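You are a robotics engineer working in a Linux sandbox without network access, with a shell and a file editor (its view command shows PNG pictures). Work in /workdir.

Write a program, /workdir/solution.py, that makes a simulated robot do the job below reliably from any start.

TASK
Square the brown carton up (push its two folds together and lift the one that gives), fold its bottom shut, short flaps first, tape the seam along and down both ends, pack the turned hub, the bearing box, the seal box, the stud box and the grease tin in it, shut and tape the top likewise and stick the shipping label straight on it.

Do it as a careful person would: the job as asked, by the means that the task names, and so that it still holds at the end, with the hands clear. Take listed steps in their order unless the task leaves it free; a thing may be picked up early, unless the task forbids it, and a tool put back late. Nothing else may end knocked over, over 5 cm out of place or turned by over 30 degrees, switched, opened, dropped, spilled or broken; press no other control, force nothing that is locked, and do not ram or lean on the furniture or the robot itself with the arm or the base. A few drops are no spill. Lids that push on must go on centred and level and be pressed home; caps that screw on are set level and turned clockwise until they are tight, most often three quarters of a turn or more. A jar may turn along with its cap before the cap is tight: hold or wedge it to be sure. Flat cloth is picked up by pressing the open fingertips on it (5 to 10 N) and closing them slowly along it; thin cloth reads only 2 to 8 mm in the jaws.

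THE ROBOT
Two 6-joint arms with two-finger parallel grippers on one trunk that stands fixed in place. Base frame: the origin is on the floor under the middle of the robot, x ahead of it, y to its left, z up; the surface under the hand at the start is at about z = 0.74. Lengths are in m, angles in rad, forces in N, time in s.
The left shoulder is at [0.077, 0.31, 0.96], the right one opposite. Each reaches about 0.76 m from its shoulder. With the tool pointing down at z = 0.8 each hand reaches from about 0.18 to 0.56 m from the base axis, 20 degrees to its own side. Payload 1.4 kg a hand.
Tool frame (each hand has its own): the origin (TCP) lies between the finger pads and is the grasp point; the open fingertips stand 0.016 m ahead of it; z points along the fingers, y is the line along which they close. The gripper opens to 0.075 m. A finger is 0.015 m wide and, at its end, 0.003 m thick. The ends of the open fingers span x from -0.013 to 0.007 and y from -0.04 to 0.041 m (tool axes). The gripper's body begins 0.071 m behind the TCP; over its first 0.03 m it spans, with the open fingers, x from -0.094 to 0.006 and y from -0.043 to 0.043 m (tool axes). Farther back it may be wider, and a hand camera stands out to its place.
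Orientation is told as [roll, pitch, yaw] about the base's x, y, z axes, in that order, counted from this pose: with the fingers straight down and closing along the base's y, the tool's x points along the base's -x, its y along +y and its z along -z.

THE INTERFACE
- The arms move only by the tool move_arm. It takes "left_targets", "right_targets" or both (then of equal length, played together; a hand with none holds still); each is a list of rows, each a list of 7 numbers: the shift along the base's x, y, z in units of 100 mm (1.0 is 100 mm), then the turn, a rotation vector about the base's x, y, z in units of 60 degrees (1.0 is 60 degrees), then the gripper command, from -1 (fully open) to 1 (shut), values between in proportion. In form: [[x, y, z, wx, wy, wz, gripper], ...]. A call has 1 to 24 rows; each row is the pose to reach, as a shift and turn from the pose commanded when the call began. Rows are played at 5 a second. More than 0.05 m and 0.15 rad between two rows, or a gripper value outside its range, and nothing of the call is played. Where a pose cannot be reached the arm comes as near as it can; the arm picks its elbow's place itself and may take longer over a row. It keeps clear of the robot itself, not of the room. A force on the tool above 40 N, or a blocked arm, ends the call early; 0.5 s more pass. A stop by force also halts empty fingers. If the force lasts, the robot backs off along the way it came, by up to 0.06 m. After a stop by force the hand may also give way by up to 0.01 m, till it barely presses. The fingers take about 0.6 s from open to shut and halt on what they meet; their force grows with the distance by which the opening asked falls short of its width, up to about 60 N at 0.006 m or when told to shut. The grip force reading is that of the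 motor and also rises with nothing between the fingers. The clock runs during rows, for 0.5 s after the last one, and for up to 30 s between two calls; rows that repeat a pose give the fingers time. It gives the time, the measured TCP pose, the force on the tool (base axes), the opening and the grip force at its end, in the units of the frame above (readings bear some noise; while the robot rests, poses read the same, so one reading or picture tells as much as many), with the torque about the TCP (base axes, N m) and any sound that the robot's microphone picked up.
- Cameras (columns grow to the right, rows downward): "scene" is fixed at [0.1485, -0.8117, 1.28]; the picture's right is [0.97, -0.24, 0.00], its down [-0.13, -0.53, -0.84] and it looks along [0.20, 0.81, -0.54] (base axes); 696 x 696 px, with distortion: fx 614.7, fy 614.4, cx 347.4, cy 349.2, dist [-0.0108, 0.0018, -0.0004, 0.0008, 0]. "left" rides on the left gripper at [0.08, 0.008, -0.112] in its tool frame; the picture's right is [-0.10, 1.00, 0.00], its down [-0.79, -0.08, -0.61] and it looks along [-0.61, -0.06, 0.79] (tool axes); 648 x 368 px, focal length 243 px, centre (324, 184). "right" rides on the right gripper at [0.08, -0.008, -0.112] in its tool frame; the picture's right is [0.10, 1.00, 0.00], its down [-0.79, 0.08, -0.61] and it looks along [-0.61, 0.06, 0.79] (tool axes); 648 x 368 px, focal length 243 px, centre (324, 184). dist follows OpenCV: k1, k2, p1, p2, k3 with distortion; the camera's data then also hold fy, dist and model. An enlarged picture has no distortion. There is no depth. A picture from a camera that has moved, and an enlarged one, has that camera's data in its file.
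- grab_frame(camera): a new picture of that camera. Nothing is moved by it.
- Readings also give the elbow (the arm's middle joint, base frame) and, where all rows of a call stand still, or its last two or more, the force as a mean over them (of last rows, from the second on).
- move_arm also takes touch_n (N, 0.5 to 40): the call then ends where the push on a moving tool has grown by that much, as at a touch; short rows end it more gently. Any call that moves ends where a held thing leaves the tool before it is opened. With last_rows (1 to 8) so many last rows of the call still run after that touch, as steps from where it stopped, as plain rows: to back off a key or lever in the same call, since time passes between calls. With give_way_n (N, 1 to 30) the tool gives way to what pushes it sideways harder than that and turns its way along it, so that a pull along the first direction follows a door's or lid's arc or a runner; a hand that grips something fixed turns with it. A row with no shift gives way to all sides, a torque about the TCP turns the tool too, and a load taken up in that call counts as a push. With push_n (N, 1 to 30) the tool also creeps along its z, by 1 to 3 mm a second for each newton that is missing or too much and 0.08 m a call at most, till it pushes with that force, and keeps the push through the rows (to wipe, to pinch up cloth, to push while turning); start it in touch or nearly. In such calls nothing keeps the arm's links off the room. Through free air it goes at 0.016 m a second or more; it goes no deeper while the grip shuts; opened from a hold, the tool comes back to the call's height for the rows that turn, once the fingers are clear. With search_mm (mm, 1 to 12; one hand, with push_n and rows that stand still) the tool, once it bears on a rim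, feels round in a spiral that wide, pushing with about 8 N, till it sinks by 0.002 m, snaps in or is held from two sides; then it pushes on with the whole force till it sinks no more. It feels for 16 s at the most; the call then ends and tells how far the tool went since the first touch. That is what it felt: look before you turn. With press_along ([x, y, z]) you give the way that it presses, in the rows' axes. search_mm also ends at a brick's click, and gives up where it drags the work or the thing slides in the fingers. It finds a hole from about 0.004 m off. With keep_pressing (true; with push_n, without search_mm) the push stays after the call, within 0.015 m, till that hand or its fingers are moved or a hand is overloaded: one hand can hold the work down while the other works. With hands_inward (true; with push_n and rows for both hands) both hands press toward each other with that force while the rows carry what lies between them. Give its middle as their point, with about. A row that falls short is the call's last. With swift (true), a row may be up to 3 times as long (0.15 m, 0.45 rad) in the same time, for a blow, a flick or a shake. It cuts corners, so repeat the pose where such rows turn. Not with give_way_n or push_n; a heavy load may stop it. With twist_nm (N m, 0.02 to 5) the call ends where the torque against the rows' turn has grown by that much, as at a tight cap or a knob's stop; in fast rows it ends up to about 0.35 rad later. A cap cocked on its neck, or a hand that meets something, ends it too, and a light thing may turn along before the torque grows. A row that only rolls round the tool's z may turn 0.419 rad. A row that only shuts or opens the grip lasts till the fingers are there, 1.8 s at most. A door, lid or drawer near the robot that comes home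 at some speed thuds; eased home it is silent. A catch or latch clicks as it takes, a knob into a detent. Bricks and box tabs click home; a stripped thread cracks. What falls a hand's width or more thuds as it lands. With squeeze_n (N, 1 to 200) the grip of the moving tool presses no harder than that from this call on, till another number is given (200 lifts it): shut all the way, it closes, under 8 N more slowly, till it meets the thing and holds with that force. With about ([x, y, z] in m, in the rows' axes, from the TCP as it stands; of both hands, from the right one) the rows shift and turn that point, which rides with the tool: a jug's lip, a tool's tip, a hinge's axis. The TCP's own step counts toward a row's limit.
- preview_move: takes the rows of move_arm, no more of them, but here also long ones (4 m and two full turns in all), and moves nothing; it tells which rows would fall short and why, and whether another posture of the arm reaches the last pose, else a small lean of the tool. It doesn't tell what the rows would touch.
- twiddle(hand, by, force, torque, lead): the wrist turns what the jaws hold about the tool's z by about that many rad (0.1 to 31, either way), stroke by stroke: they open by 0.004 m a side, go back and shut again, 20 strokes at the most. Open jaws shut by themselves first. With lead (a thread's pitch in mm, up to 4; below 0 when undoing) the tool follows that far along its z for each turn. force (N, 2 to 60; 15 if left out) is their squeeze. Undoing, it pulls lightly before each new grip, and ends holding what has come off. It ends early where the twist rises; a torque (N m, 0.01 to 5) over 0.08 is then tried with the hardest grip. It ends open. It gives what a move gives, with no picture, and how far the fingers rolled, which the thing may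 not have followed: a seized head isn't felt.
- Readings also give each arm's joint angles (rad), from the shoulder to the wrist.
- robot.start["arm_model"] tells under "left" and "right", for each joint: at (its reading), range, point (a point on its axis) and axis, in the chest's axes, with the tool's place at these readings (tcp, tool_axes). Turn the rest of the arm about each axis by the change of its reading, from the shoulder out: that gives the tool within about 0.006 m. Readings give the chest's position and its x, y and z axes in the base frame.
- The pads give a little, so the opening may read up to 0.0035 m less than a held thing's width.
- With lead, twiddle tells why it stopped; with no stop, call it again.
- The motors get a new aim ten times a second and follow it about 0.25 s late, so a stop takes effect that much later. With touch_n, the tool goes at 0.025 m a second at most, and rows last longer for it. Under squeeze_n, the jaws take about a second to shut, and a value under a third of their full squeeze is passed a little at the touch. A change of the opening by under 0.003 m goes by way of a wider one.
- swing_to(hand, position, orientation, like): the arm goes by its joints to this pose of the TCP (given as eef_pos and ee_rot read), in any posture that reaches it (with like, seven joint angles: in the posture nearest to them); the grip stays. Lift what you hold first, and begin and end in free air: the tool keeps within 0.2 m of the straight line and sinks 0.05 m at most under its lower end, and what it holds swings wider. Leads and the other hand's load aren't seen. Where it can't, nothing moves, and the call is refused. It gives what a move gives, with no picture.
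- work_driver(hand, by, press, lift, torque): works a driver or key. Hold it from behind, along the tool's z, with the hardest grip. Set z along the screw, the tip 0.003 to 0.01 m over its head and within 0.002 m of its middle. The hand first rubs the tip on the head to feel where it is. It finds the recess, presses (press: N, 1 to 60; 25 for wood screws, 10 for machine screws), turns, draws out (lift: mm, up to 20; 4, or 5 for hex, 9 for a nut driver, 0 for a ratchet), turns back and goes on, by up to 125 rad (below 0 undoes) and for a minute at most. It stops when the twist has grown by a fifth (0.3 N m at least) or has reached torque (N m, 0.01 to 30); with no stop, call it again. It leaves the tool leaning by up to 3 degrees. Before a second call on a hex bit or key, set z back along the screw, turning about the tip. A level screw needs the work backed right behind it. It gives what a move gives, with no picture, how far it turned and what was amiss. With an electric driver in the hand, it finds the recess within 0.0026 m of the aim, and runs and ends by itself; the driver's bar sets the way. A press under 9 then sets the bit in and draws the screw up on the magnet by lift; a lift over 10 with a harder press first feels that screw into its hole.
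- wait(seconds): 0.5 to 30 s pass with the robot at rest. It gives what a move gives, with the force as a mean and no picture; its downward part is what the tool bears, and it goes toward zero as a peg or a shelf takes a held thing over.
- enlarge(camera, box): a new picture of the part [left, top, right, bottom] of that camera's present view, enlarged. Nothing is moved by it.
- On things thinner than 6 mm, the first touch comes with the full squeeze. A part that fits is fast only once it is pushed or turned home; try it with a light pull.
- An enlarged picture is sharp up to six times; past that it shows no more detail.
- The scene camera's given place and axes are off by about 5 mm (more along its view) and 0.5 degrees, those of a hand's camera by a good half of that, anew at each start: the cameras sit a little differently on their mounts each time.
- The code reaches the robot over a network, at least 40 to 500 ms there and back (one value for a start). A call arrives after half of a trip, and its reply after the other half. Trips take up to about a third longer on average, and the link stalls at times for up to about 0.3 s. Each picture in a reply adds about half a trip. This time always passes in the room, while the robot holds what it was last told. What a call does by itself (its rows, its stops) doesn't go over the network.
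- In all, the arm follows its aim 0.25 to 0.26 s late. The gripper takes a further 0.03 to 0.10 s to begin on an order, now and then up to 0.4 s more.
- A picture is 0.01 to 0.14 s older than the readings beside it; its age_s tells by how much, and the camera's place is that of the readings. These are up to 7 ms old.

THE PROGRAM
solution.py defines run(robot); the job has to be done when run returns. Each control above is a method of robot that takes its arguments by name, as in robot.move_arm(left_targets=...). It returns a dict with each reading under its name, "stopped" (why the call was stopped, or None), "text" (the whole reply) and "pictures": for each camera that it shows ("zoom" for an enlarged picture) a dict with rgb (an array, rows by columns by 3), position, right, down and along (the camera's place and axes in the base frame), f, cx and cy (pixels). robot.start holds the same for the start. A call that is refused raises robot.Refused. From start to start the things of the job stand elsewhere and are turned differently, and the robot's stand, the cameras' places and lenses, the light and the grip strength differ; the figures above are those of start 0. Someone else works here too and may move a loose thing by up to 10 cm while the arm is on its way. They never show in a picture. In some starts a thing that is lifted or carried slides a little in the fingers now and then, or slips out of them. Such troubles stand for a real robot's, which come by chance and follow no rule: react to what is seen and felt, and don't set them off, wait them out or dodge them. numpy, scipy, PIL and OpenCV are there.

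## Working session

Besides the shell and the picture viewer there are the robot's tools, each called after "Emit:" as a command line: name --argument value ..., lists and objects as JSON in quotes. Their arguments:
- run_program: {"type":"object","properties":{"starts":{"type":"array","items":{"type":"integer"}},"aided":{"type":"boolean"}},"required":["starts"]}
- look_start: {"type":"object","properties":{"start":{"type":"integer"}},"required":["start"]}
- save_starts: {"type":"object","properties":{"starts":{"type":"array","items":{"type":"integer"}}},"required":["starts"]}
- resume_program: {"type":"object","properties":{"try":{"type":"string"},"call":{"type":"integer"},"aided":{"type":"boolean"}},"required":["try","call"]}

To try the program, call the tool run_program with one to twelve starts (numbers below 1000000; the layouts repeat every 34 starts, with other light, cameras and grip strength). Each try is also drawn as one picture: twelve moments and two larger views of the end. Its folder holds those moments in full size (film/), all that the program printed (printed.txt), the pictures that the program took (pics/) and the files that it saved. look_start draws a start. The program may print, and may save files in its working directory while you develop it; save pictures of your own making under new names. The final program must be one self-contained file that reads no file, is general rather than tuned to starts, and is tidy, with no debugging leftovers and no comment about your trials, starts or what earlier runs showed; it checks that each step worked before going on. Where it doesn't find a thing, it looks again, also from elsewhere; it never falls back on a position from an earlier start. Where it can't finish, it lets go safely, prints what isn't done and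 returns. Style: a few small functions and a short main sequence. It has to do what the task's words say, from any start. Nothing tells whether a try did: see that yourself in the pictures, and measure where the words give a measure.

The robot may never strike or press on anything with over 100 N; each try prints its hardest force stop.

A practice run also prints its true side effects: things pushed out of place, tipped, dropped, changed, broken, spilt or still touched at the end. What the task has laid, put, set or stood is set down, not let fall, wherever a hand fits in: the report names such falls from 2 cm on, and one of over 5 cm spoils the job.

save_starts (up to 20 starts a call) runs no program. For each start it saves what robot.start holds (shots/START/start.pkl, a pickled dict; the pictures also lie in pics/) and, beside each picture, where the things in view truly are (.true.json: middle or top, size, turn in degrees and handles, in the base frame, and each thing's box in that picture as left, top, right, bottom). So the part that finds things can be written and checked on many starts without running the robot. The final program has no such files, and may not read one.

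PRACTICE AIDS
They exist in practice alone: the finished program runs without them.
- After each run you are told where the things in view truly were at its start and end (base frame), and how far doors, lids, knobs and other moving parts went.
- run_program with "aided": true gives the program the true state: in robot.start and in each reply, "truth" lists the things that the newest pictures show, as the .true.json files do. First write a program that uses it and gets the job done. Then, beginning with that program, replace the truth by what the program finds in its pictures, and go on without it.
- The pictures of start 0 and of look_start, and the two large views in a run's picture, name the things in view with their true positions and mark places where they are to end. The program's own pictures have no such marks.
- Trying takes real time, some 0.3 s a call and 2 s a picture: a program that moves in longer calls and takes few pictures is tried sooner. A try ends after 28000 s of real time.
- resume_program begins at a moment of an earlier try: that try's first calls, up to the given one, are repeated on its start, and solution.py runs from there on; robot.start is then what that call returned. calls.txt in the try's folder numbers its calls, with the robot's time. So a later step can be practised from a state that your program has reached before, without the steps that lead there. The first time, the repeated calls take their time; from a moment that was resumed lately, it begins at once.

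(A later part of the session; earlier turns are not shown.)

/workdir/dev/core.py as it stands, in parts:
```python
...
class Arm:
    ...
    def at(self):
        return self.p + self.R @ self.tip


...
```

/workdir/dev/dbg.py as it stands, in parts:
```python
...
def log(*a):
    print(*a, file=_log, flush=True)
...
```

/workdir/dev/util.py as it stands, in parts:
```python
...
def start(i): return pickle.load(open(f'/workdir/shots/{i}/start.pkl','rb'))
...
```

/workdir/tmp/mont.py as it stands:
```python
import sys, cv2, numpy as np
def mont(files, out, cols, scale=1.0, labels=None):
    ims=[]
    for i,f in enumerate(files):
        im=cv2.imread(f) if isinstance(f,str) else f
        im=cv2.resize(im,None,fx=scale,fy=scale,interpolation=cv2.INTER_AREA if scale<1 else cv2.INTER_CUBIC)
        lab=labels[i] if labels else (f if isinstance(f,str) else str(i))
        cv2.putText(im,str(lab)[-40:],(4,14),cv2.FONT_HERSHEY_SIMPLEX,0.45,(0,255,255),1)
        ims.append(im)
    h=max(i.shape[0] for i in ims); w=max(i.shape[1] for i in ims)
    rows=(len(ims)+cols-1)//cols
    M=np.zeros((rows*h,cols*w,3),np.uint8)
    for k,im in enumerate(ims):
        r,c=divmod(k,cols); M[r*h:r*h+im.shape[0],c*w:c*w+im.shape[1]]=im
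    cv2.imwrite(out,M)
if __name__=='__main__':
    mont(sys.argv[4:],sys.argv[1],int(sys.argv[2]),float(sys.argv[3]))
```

```bash
cd /workdir; cat mk.sh sum.sh last.sh; cat dev/util.py tmp/off.py
```

```text
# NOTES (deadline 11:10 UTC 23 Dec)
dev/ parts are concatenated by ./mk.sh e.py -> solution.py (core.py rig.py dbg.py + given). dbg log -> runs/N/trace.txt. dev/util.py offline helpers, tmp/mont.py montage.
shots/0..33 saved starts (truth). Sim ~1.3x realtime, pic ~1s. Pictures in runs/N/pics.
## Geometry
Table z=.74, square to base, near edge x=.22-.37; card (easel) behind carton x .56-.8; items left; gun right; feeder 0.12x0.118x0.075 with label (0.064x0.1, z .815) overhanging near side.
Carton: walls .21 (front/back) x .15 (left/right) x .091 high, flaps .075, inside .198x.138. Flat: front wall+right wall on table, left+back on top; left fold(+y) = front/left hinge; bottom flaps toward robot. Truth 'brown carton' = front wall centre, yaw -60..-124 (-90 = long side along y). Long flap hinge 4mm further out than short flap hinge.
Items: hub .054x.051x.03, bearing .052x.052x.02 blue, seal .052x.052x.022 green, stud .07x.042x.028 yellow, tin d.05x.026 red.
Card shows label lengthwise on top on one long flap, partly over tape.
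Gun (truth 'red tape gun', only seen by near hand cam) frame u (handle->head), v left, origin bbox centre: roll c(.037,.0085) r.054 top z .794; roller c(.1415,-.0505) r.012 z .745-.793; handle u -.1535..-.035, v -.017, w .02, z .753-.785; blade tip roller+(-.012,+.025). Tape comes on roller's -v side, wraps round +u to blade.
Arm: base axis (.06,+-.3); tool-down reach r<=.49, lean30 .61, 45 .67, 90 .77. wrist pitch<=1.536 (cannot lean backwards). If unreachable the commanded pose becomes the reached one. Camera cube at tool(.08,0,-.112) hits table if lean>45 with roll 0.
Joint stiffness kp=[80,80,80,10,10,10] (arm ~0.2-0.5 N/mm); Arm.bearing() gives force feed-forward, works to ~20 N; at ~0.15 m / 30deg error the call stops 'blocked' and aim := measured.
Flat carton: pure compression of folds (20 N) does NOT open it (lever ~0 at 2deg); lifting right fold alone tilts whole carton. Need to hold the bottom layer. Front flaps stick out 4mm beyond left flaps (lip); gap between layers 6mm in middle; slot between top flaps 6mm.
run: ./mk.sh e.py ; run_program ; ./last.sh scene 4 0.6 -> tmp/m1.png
SQUARING WORKS (runs/012_start7): left shut tip facing(0,30,-90) 7mm over table, advance against flap edge, press 10 N on front-flap lip (z after press ~= table reading if on lip, +8mm if on top); right shut tip facing(45,20) pushes fold 3-4 N and lifts by friction on arc r=.15.
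Gun weighs ~4.2 N (sags arm 40 mm), grip at u=-.055 w21.7 holds. start_no() in dbg lets one run_program call run several variants (start+34k = same layout).
#!/bin/bash
# usage: mk.sh part...   (concatenates dev parts into solution.py)
cd /workdir/dev; cat core.py rig.py dbg.py "$@" > ../solution.py; python3 -m py_compile ../solution.py && date
#!/bin/bash
# sum.sh starts...: compact trace of the last run of each start
cd /workdir; for s in "$@"; do S=$s G="${G:-^(##|   box|carry|fold|gun r|lip|hook|note)|reach|heard|force|blocked}" W=400 T=${T:-200} ./last.sh | sed -E 's/ (ftf|btf|ltf|rtf|fbf|bbf|lbf|rbf)=-?[01]\.[0-9]//g; s/ (bw|rw)=[0-9.]+//g; s/hand out of reach, approached as far as the arm can://; s/front \[([-0-9.]+), ([-0-9.]+), ([0-9.]+)\] yaw [-0-9.]+/z\3/' | awk '/^   box/{sub(/^   /," | "); printf "%s",$0; next}{printf "\n%s",$0}' | cut -c1-${W:-170}; done; echo
#!/bin/bash
# last.sh [pattern] [cols] [scale]: trace of last run (or of S=<start>, or D=<dir>) + montage of its pictures to tmp/m<S>.png
cd /workdir; d=${D:-$(ls -d runs/*start${S:-*} | tail -1)}; echo $d $(date +%T); cat $d/trace.txt 2>/dev/null | grep -E "${G:-.}" | cut -c1-${W:-200} | tail -${T:-200}; tail -5 $d/printed.txt
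[ -n "$1" ] && python3 tmp/mont.py tmp/m${S:-1}.png ${2:-4} ${3:-0.6} $(ls $d/pics/*.png | grep -v /000_ | grep -E "$1" | tail -${N:-99})
exit 0
import sys,pickle,json,glob,os
sys.path.insert(0,'/workdir/dev'); sys.path.insert(0,'/workdir/tmp')
import numpy as np, cv2
from mont import mont
np.set_printoptions(precision=3,suppress=True,linewidth=160)
def loadpic(png):
    d=json.load(open(png[:-4]+'.json')); d['rgb']=cv2.imread(png)[:,:,::-1].copy(); return d
def start(i): return pickle.load(open(f'/workdir/shots/{i}/start.pkl','rb'))
def truth(i):
    th={}
    for c in ['scene','left','right']:
        for t in json.load(open(f'/workdir/shots/{i}/pics/000_{c}.true.json'))['things']: th[t['name']]=t
    return th
def topdown(cam,z=0.74,x=(0.1,0.9),y=(-0.85,0.5),res=0.002):
    xs=np.arange(x[1],x[0],-res); ys=np.arange(y[1],y[0],-res)
    P=np.stack(list(np.meshgrid(xs,ys,indexing='ij'))+[np.full((len(xs),len(ys)),z)],-1)
    uv=cam.project(P).astype(np.float32)
    return cv2.remap(cam.rgb[:,:,::-1].copy(),uv[...,0],uv[...,1],cv2.INTER_LINEAR)
import sys,pickle,os; os.chdir('/tmp')
for f in ('core','rig'): exec(open('/workdir/dev/%s.py'%f).read())
log=lambda *a:None
for f in ('box','tape'): exec(open('/workdir/dev/%s.py'%f).read())
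np.set_printoptions(precision=3,suppress=True,linewidth=200)
class Fake: start=pickle.load(open('/workdir/shots/0/start.pkl','rb'))
rig=Rig(Fake); L,R=rig.arms
def hold_gun(grasp=REVERSED):
    point,faced=grasp; local=lambda p:(p-point)@faced
    R.work_with(local(ROLLER),(4.2,local(GUN_MASS)),np.c_[local(GUN_BALLS[:,:3]),GUN_BALLS[:,3]])
def B(arm,aim):
    q,room=arm.solve(*arm.tool(aim)); return arm.balls(q,aim.grip),room
def bb(a,b): return (np.linalg.norm(a[:,None,:3]-b[:,:3],axis=2)-a[:,None,3]-b[:,3]).min()
```

```bash
cd /workdir && python3 - <<'E'
import pickle,numpy as np,cv2
np.set_printoptions(precision=3,suppress=True,linewidth=200)
out,st=pickle.load(open('runs/046_start59/cal.pkl','rb'))
for o in out[:2]+out[23:24]:
    print(o[0],o[1],o[8])
    for t in o[7]: print('  ',t)
print([len([t for t in o[7] if 'box' in t]) for o in out])
ims=[]
for o in out[0:3]+out[22:25]:
    im=o[6]['rgb'][:,:,::-1].copy()
    for t in o[7]:
        if 'box' in t:
            l,tt,r,b=map(int,t['box']); cv2.rectangle(im,(l,tt),(r,b),(0,255,255),1)
    ims.append(im)
cv2.imwrite('tmp/a.png',np.vstack([np.hstack(ims[0:2]),np.hstack(ims[2:4]),np.hstack(ims[4:6])]))
print({k:v for k,v in out[0][6].items() if k!='rgb'})
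E
```

```text
left [ 0.244  0.522  1.569  0.876  1.531 -0.185] [ 0.247  0.53   1.558  0.877  1.538 -0.185]
   {'name': 'brown carton', 'centre': [0.458, -0.148, 0.742], 'size': [0.21, 0.091, 0.004], 'yaw': -90.0, 'tilt': 0, 'foot_top_z': [0.74, 0.743]}
   {'name': 'turned hub', 'centre': [0.463, 0.252, 0.755], 'size': [0.054, 0.051, 0.03], 'yaw': 162.0, 'tilt': 0, 'foot_top_z': [0.74, 0.77]}
   {'name': 'brown carton inside', 'top': [0.418, -0.148, 0.818], 'size': [0.198, 0.138], 'yaw': -90.0}
   {'name': 'bearing box', 'centre': [0.614, 0.219, 0.75], 'size': [0.052, 0.052, 0.02], 'yaw': 138.0, 'tilt': 0, 'foot_top_z': [0.74, 0.76]}
   {'name': 'seal box', 'centre': [0.363, 0.161, 0.751], 'size': [0.052, 0.052, 0.022], 'yaw': 166.0, 'tilt': 0, 'foot_top_z': [0.74, 0.762]}
   {'name': 'stud box', 'centre': [0.463, 0.052, 0.754], 'size': [0.07, 0.042, 0.028], 'yaw': -57.0, 'tilt': 0, 'foot_top_z': [0.74, 0.768]}
   {'name': 'grease tin', 'centre': [0.339, 0.003, 0.753], 'size': [0.05, 0.05, 0.026], 'yaw': -130.0, 'tilt': 0, 'foot_top_z': [0.74, 0.766]}
   {'name': 'shipping label', 'centre': [0.604, 0.104, 0.815], 'size': [0.064, 0.1, 0.0], 'yaw': -95.0, 'tilt': 0, 'foot_top_z': [0.814, 0.816]}
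   {'name': 'label feeder', 'centre': [0.636, 0.102, 0.777], 'size': [0.12, 0.118, 0.075], 'yaw': -95.0, 'tilt': 0, 'foot_top_z': [0.74, 0.815]}
   {'name': 'brown carton left wall', 'centre': [0.457, -0.118, 0.748], 'moves': 'turns', 'axis': [-1.0, -0.01, 0.0], 'pivot': [0.458, -0.193, 0.749], 'now': 2.0, 'shut_open': [90.0, 0.0]}
   {'name': 'brown carton left bottom flap', 'centre': [0.377, -0.118, 0.748], 'handles': [[0.348, -0.143, 0.749]], 'moves': 'turns', 'axis': [0.01, -1.0, 0.03], 'pivot': [0.416, -0.118, 0.748], 'now': 0.0, 'shut_open': [90.0, 0.0]}
   {'name': 'brown carton left top flap', 'centre': [0.537, -0.117, 0.748], 'handles': [[0.567, -0.117, 0.748]], 'moves': 'turns', 'axis': [-0.01, 1.0, -0.03], 'pivot': [0.499, -0.118, 0.748], 'now': 0.0, 'shut_open': [90.0, 0.0]}
   {'name': 'brown carton front bottom flap', 'centre': [0.374, -0.149, 0.742], 'handles': [[0.344, -0.115, 0.742]], 'moves': 'turns', 'axis': [-0.01, 1.0, 0.0], 'pivot': [0.412, -0.148, 0.742], 'now': 0.0, 'shut_open': [90.0, 0.0]}
   {'name': 'brown carton front top flap', 'centre': [0.541, -0.147, 0.742], 'handles': [[0.571, -0.147, 0.742]], 'moves': 'turns', 'axis': [0.01, -1.0, 0.0], 'pivot': [0.503, -0.148, 0.742], 'now': 0.0, 'shut_open': [90.0, 0.0]}
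   {'name': 'red tape gun', 'centre': [0.491, -0.556, 0.769], 'size': [0.307, 0.125, 0.058], 'yaw': -8.0, 'tilt': 0, 'foot_top_z': [0.74, 0.798], 'handles': [[0.396, -0.559, 0.769]]}
   {'name': 'brown carton right bottom flap', 'centre': [0.379, -0.329, 0.744], 'handles': [[0.349, -0.305, 0.744]], 'moves': 'turns', 'axis': [-0.01, 1.0, -0.03], 'pivot': [0.417, -0.328, 0.744], 'now': -0.0, 'shut_open': [90.0, 0.0]}
left [ 0.955  0.787  0.983  1.26   1.517 -0.457] [ 0.953  0.792  0.979  1.266  1.518 -0.461]
   {'name': 'brown carton', 'centre': [0.458, -0.148, 0.742], 'size': [0.21, 0.091, 0.004], 'yaw': -90.0, 'tilt': 0, 'foot_top_z': [0.74, 0.743]}
   {'name': 'turned hub', 'centre': [0.463, 0.252, 0.755], 'size': [0.054, 0.051, 0.03], 'yaw': 162.0, 'tilt': 0, 'foot_top_z': [0.74, 0.77]}
   {'name': 'brown carton inside', 'top': [0.418, -0.148, 0.818], 'size': [0.198, 0.138], 'yaw': -90.0}
   {'name': 'bearing box', 'centre': [0.614, 0.219, 0.75], 'size': [0.052, 0.052, 0.02], 'yaw': 138.0, 'tilt': 0, 'foot_top_z': [0.74, 0.76]}
   {'name': 'seal box', 'centre': [0.363, 0.161, 0.751], 'size': [0.052, 0.052, 0.022], 'yaw': 166.0, 'tilt': 0, 'foot_top_z': [0.74, 0.762]}
   {'name': 'stud box', 'centre': [0.463, 0.052, 0.754], 'size': [0.07, 0.042, 0.028], 'yaw': -57.0, 'tilt': 0, 'foot_top_z': [0.74, 0.768]}
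   {'name': 'grease tin', 'centre': [0.339, 0.003, 0.753], 'size': [0.05, 0.05, 0.026], 'yaw': -130.0, 'tilt': 0, 'foot_top_z': [0.74, 0.766]}
   {'name': 'shipping label', 'centre': [0.604, 0.104, 0.815], 'size': [0.064, 0.1, 0.0], 'yaw': -95.0, 'tilt': 0, 'foot_top_z': [0.814, 0.816]}
   {'name': 'brown carton left bottom flap', 'centre': [0.377, -0.118, 0.748], 'handles': [[0.348, -0.143, 0.749]], 'moves': 'turns', 'axis': [0.01, -1.0, 0.03], 'pivot': [0.416, -0.118, 0.748], 'now': 0.0, 'shut_open': [90.0, 0.0]}
   {'name': 'brown carton front bottom flap', 'centre': [0.374, -0.149, 0.742], 'handles': [[0.344, -0.115, 0.742]], 'moves': 'turns', 'axis': [-0.01, 1.0, 0.0], 'pivot': [0.412, -0.148, 0.742], 'now': 0.0, 'shut_open': [90.0, 0.0]}
   {'name': 'brown carton left wall', 'centre': [0.457, -0.118, 0.748], 'moves': 'turns', 'axis': [-1.0, -0.01, 0.0], 'pivot': [0.458, -0.193, 0.749], 'now': 2.0, 'shut_open': [90.0, 0.0]}
   {'name': 'brown carton left top flap', 'centre': [0.537, -0.117, 0.748], 'handles': [[0.567, -0.117, 0.748]], 'moves': 'turns', 'axis': [-0.01, 1.0, -0.03], 'pivot': [0.499, -0.118, 0.748], 'now': 0.0, 'shut_open': [90.0, 0.0]}
   {'name': 'brown carton front top flap', 'centre': [0.541, -0.147, 0.742], 'handles': [[0.571, -0.147, 0.742]], 'moves': 'turns', 'axis': [0.01, -1.0, 0.0], 'pivot': [0.503, -0.148, 0.742], 'now': 0.0, 'shut_open': [90.0, 0.0]}
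   {'name': 'brown carton back bottom flap', 'centre': [0.375, -0.299, 0.751], 'handles': [[0.345, -0.333, 0.751]], 'moves': 'turns', 'axis': [0.01, -1.0, 0.0], 'pivot': [0.413, -0.298, 0.751], 'now': 0.0, 'shut_open': [90.0, 0.0]}
   {'name': 'brown carton back wall', 'centre': [0.459, -0.298, 0.751], 'moves': 'turns', 'axis': [-1.0, -0.01, 0.0], 'pivot': [0.459, -0.403, 0.749], 'now': 178.0, 'shut_open': [90.0, 0.0]}
   {'name': 'brown carton right bottom flap', 'centre': [0.379, -0.329, 0.744], 'handles': [[0.349, -0.305, 0.744]], 'moves': 'turns', 'axis': [-0.01, 1.0, -0.03], 'pivot': [0.417, -0.328, 0.744], 'now': -0.0, 'shut_open': [90.0, 0.0]}
right [0.71  0.438 1.689 0.579 2.059 0.803] [0.715 0.444 1.693 0.577 2.065 0.807]
   {'name': 'brown carton', 'centre': [0.458, -0.148, 0.742], 'size': [0.21, 0.091, 0.004], 'yaw': -90.0, 'tilt': 0, 'foot_top_z': [0.74, 0.743]}
   {'name': 'turned hub', 'centre': [0.463, 0.252, 0.755], 'size': [0.054, 0.051, 0.03], 'yaw': 162.0, 'tilt': 0, 'foot_top_z': [0.74, 0.77]}
   {'name': 'brown carton inside', 'top': [0.418, -0.148, 0.818], 'size': [0.198, 0.138], 'yaw': -90.0}
   {'name': 'bearing box', 'centre': [0.614, 0.219, 0.75], 'size': [0.052, 0.052, 0.02], 'yaw': 138.0, 'tilt': 0, 'foot_top_z': [0.74, 0.76]}
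   {'name': 'seal box', 'centre': [0.363, 0.161, 0.751], 'size': [0.052, 0.052, 0.022], 'yaw': 166.0, 'tilt': 0, 'foot_top_z': [0.74, 0.762]}
   {'name': 'stud box', 'centre': [0.463, 0.052, 0.754], 'size': [0.07, 0.042, 0.028], 'yaw': -57.0, 'tilt': 0, 'foot_top_z': [0.74, 0.768]}
   {'name': 'grease tin', 'centre': [0.339, 0.003, 0.753], 'size': [0.05, 0.05, 0.026], 'yaw': -130.0, 'tilt': 0, 'foot_top_z': [0.74, 0.766]}
   {'name': 'shipping label', 'centre': [0.604, 0.104, 0.815], 'size': [0.064, 0.1, 0.0], 'yaw': -95.0, 'tilt': 0, 'foot_top_z': [0.814, 0.816]}
   {'name': 'brown carton left wall', 'centre': [0.457, -0.118, 0.748], 'moves': 'turns', 'axis': [-1.0, -0.01, 0.0], 'pivot': [0.458, -0.193, 0.749], 'now': 2.0, 'shut_open': [90.0, 0.0]}
   {'name': 'brown carton left bottom flap', 'centre': [0.377, -0.118, 0.748], 'handles': [[0.348, -0.143, 0.749]], 'moves': 'turns', 'axis': [0.01, -1.0, 0.03], 'pivot': [0.416, -0.118, 0.748], 'now': 0.0, 'shut_open': [90.0, 0.0]}
   {'name': 'brown carton front bottom flap', 'centre': [0.374, -0.149, 0.742], 'handles': [[0.344, -0.115, 0.742]], 'moves': 'turns', 'axis': [-0.01, 1.0, 0.0], 'pivot': [0.412, -0.148, 0.742], 'now': 0.0, 'shut_open': [90.0, 0.0]}
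   {'name': 'brown carton left top flap', 'centre': [0.537, -0.117, 0.748], 'handles': [[0.567, -0.117, 0.748]], 'moves': 'turns', 'axis': [-0.01, 1.0, -0.03], 'pivot': [0.499, -0.118, 0.748], 'now': 0.0, 'shut_open': [90.0, 0.0]}
   {'name': 'brown carton front top flap', 'centre': [0.541, -0.147, 0.742], 'handles': [[0.571, -0.147, 0.742]], 'moves': 'turns', 'axis': [0.01, -1.0, 0.0], 'pivot': [0.503, -0.148, 0.742], 'now': 0.0, 'shut_open': [90.0, 0.0]}
   {'name': 'label feeder', 'centre': [0.636, 0.102, 0.777], 'size': [0.12, 0.118, 0.075], 'yaw': -95.0, 'tilt': 0, 'foot_top_z': [0.74, 0.815]}
   {'name': 'brown carton back wall', 'centre': [0.459, -0.298, 0.751], 'moves': 'turns', 'axis': [-1.0, -0.01, 0.0], 'pivot': [0.459, -0.403, 0.749], 'now': 178.0, 'shut_open': [90.0, 0.0]}
   {'name': 'brown carton back bottom flap', 'centre': [0.375, -0.299, 0.751], 'handles': [[0.345, -0.333, 0.751]], 'moves': 'turns', 'axis': [0.01, -1.0, 0.0], 'pivot': [0.413, -0.298, 0.751], 'now': 0.0, 'shut_open': [90.0, 0.0]}
[0, 0, 0, 0, 0, 0, 0, 0, 0, 0, 0, 0, 0, 0, 0, 0, 0, 0, 0, 0, 0, 0, 0, 0, 0, 0, 0, 0, 0, 0, 0, 0, 0, 0, 0, 0, 0, 0, 0, 0, 0, 0, 0, 0]
{'position': array([0.357, 0.255, 0.971]), 'right': array([0.505, 0.863, 0.011]), 'down': array([ 0.573, -0.345,  0.743]), 'along': array([ 0.645, -0.369, -0.669]), 'f': 242.9, 'cx': 324.0, 'cy': 184.0, 'age_s': 0.04}
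```

View /workdir/tmp/a.png

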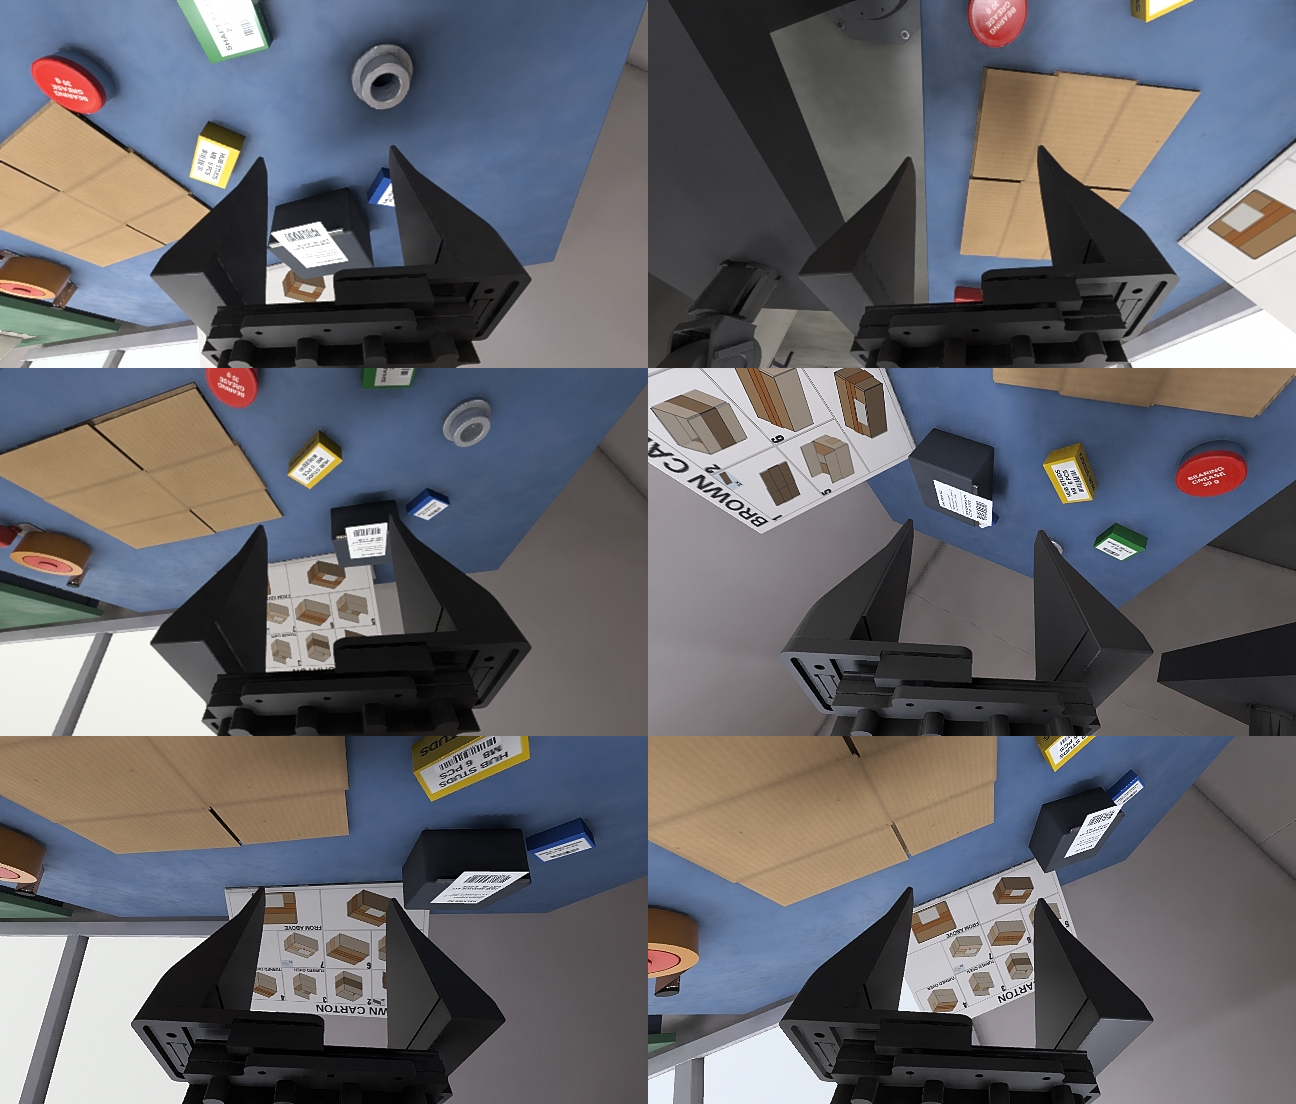

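```bash
cd /workdir && cat > tmp/col.py <<'E'
import sys; sys.path.insert(0,'dev')
from util import *
ims=[]
for i in range(34):
    im=cv2.imread(f'shots/{i}/pics/000_left.png')
    s=start(i); im=np.asarray(s['pictures']['left']['rgb'])[:,:,::-1]
    ims.append(cv2.resize(im[:230],None,fx=.5,fy=.5,interpolation=cv2.INTER_AREA))
    im=np.asarray(s['pictures']['right']['rgb'])[:,:,::-1]
    ims.append(cv2.resize(im[:230],None,fx=.5,fy=.5,interpolation=cv2.INTER_AREA))
ims=ims[:60]
cv2.imwrite('tmp/a.png',np.vstack([np.hstack(ims[k:k+6]) for k in range(0,60,6)]))
E
python3 tmp/col.py
```

```text
(no output)
```

View /workdir/tmp/a.png

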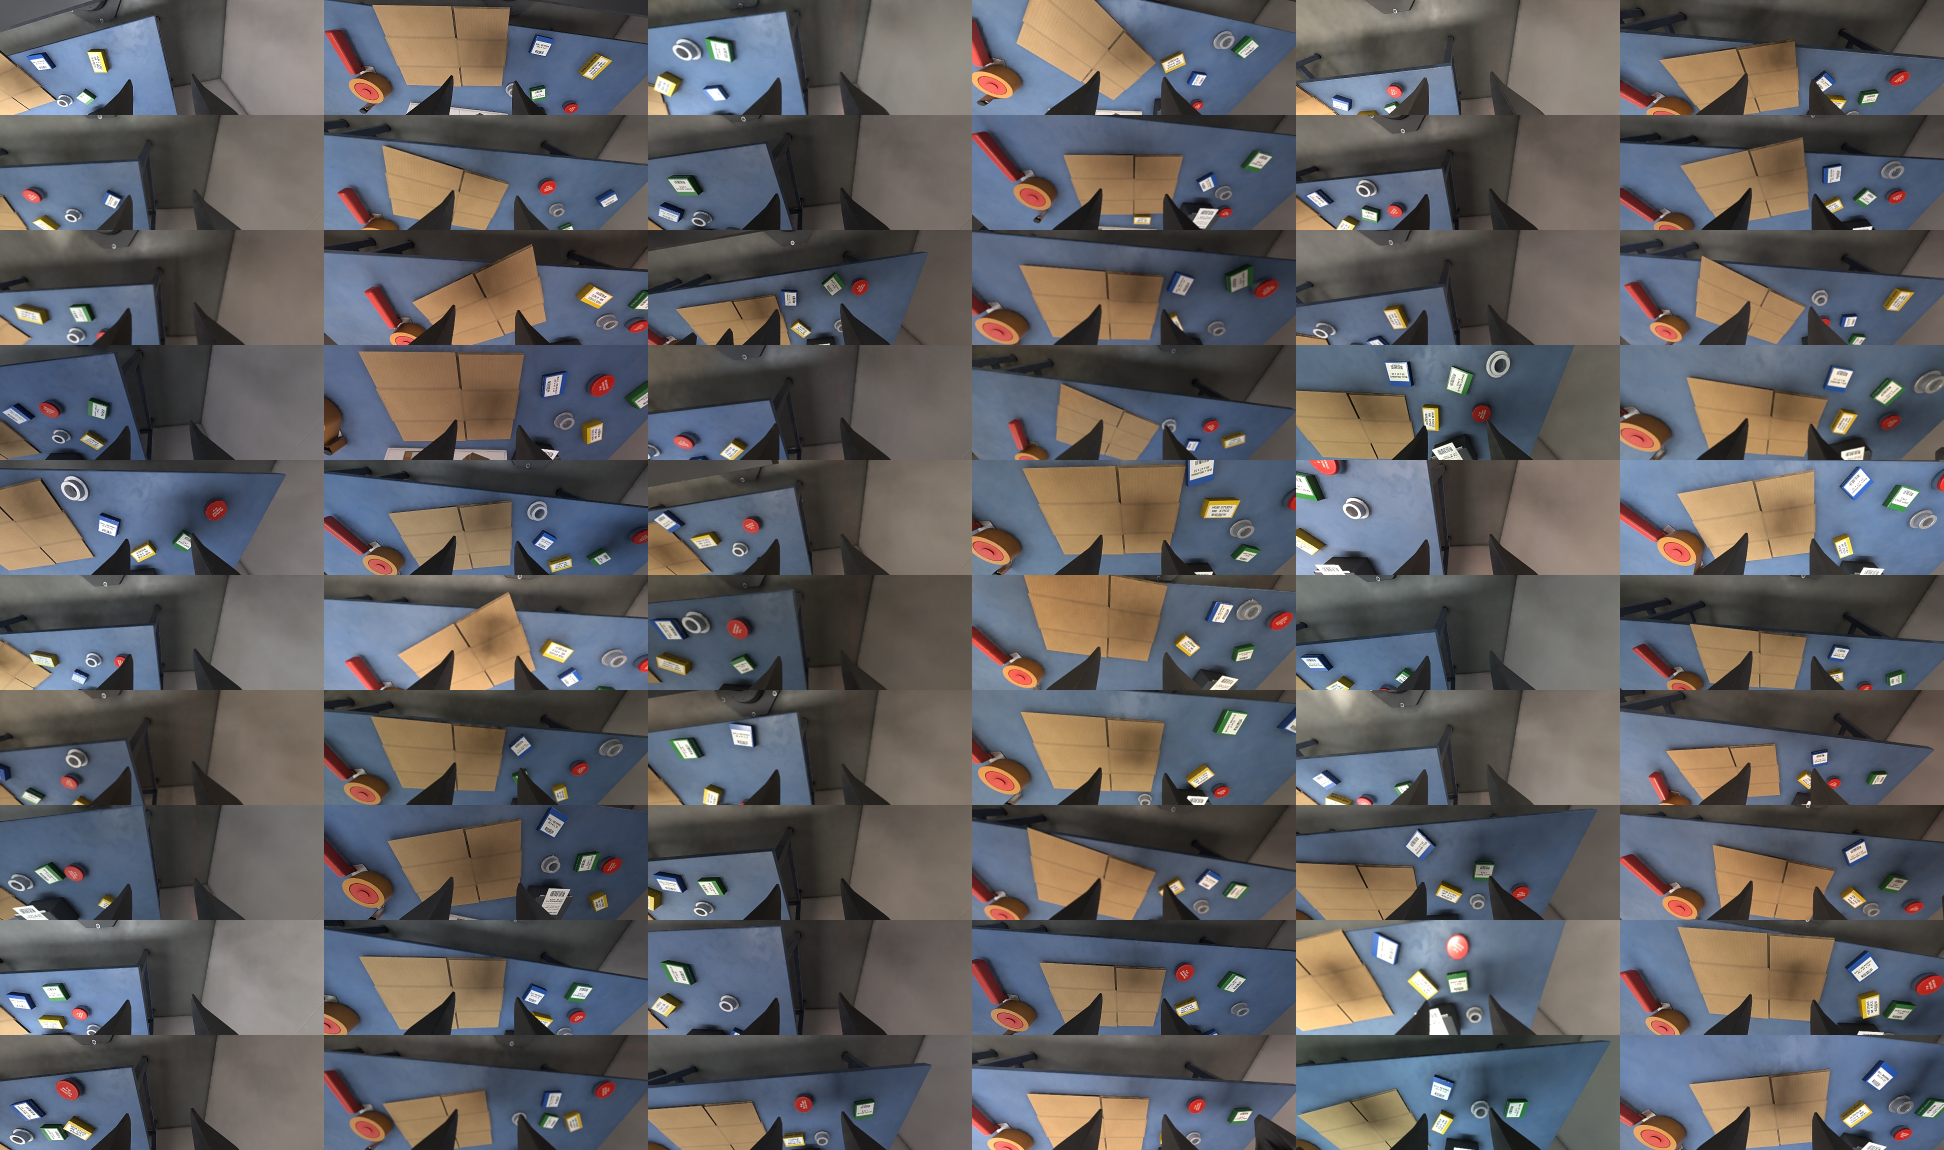

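```bash
cd /workdir && cat > tmp/col.py <<'E'
import sys; sys.path.insert(0,'dev')
from util import *
H=np.zeros((500,600)); C=np.zeros((500,600,3)); T=[]
for i in range(34):
  s=start(i)
  for c in ('right','left','scene'):
    rgb=cv2.GaussianBlur(np.asarray(s['pictures'][c]['rgb']).astype(np.float32),(0,0),.8)
    lg=np.log(rgb+4); ch=np.dstack([lg[...,0]-lg[...,1],lg[...,2]-lg[...,1],lg[...,1]])
    m=(ch[...,1]-ch[...,0]>.35)&(ch[...,1]-ch[...,0]<1.1)&(ch[...,2]>3.8)
    t=np.median(ch[m],axis=0); T.append(np.r_[t,m.mean()])
    if c=='scene': continue
    g=cv2.morphologyEx(ch,cv2.MORPH_GRADIENT,np.ones((3,3)))[...,:2].max(2)<.12
    ok=(ch[...,2]>3.2)&g
    d=ch[ok]-t+(-.3,.33,0)
    u=np.clip((d[:,0]*200+220).astype(int),0,599); v=np.clip((-d[:,1]*160+190).astype(int),0,499)
    np.add.at(H,(v,u),1); np.add.at(C,(v,u),rgb[ok][:,::-1])
T=np.array(T).reshape(34,3,4); print(T.mean(0),T.std(0),T.min(0),T.max(0),sep='\n')
im=(C/np.maximum(H,1)[...,None]*np.clip(np.log1p(H)/3,0,1.4)[...,None]).clip(0,255).astype(np.uint8)
im=cv2.resize(im,None,fx=1.6,fy=1.6)
for a in np.arange(-1,2,.25): cv2.line(im,(int((a*200+220)*1.6),0),(int((a*200+220)*1.6),800),(60,60,60) if a else (200,200,200))
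for a in np.arange(-2,1.2,.25): cv2.line(im,(0,int((-a*160+190)*1.6)),(960,int((-a*160+190)*1.6)),(60,60,60) if a else (200,200,200))
cv2.imwrite('tmp/a.png',im)
E
python3 tmp/col.py
```

```text
[[-0.181  0.234  4.59   0.206]
 [-0.182  0.215  4.673  0.116]
 [-0.191  0.227  4.627  0.117]]
[[0.026 0.036 0.147 0.12 ]
 [0.025 0.024 0.183 0.092]
 [0.024 0.032 0.234 0.063]]
[[-0.241  0.179  4.297  0.003]
 [-0.294  0.179  4.339  0.005]
 [-0.275  0.182  3.945  0.001]]
[[-0.135  0.386  4.934  0.396]
 [-0.156  0.298  5.027  0.357]
 [-0.149  0.317  5.025  0.229]]
```

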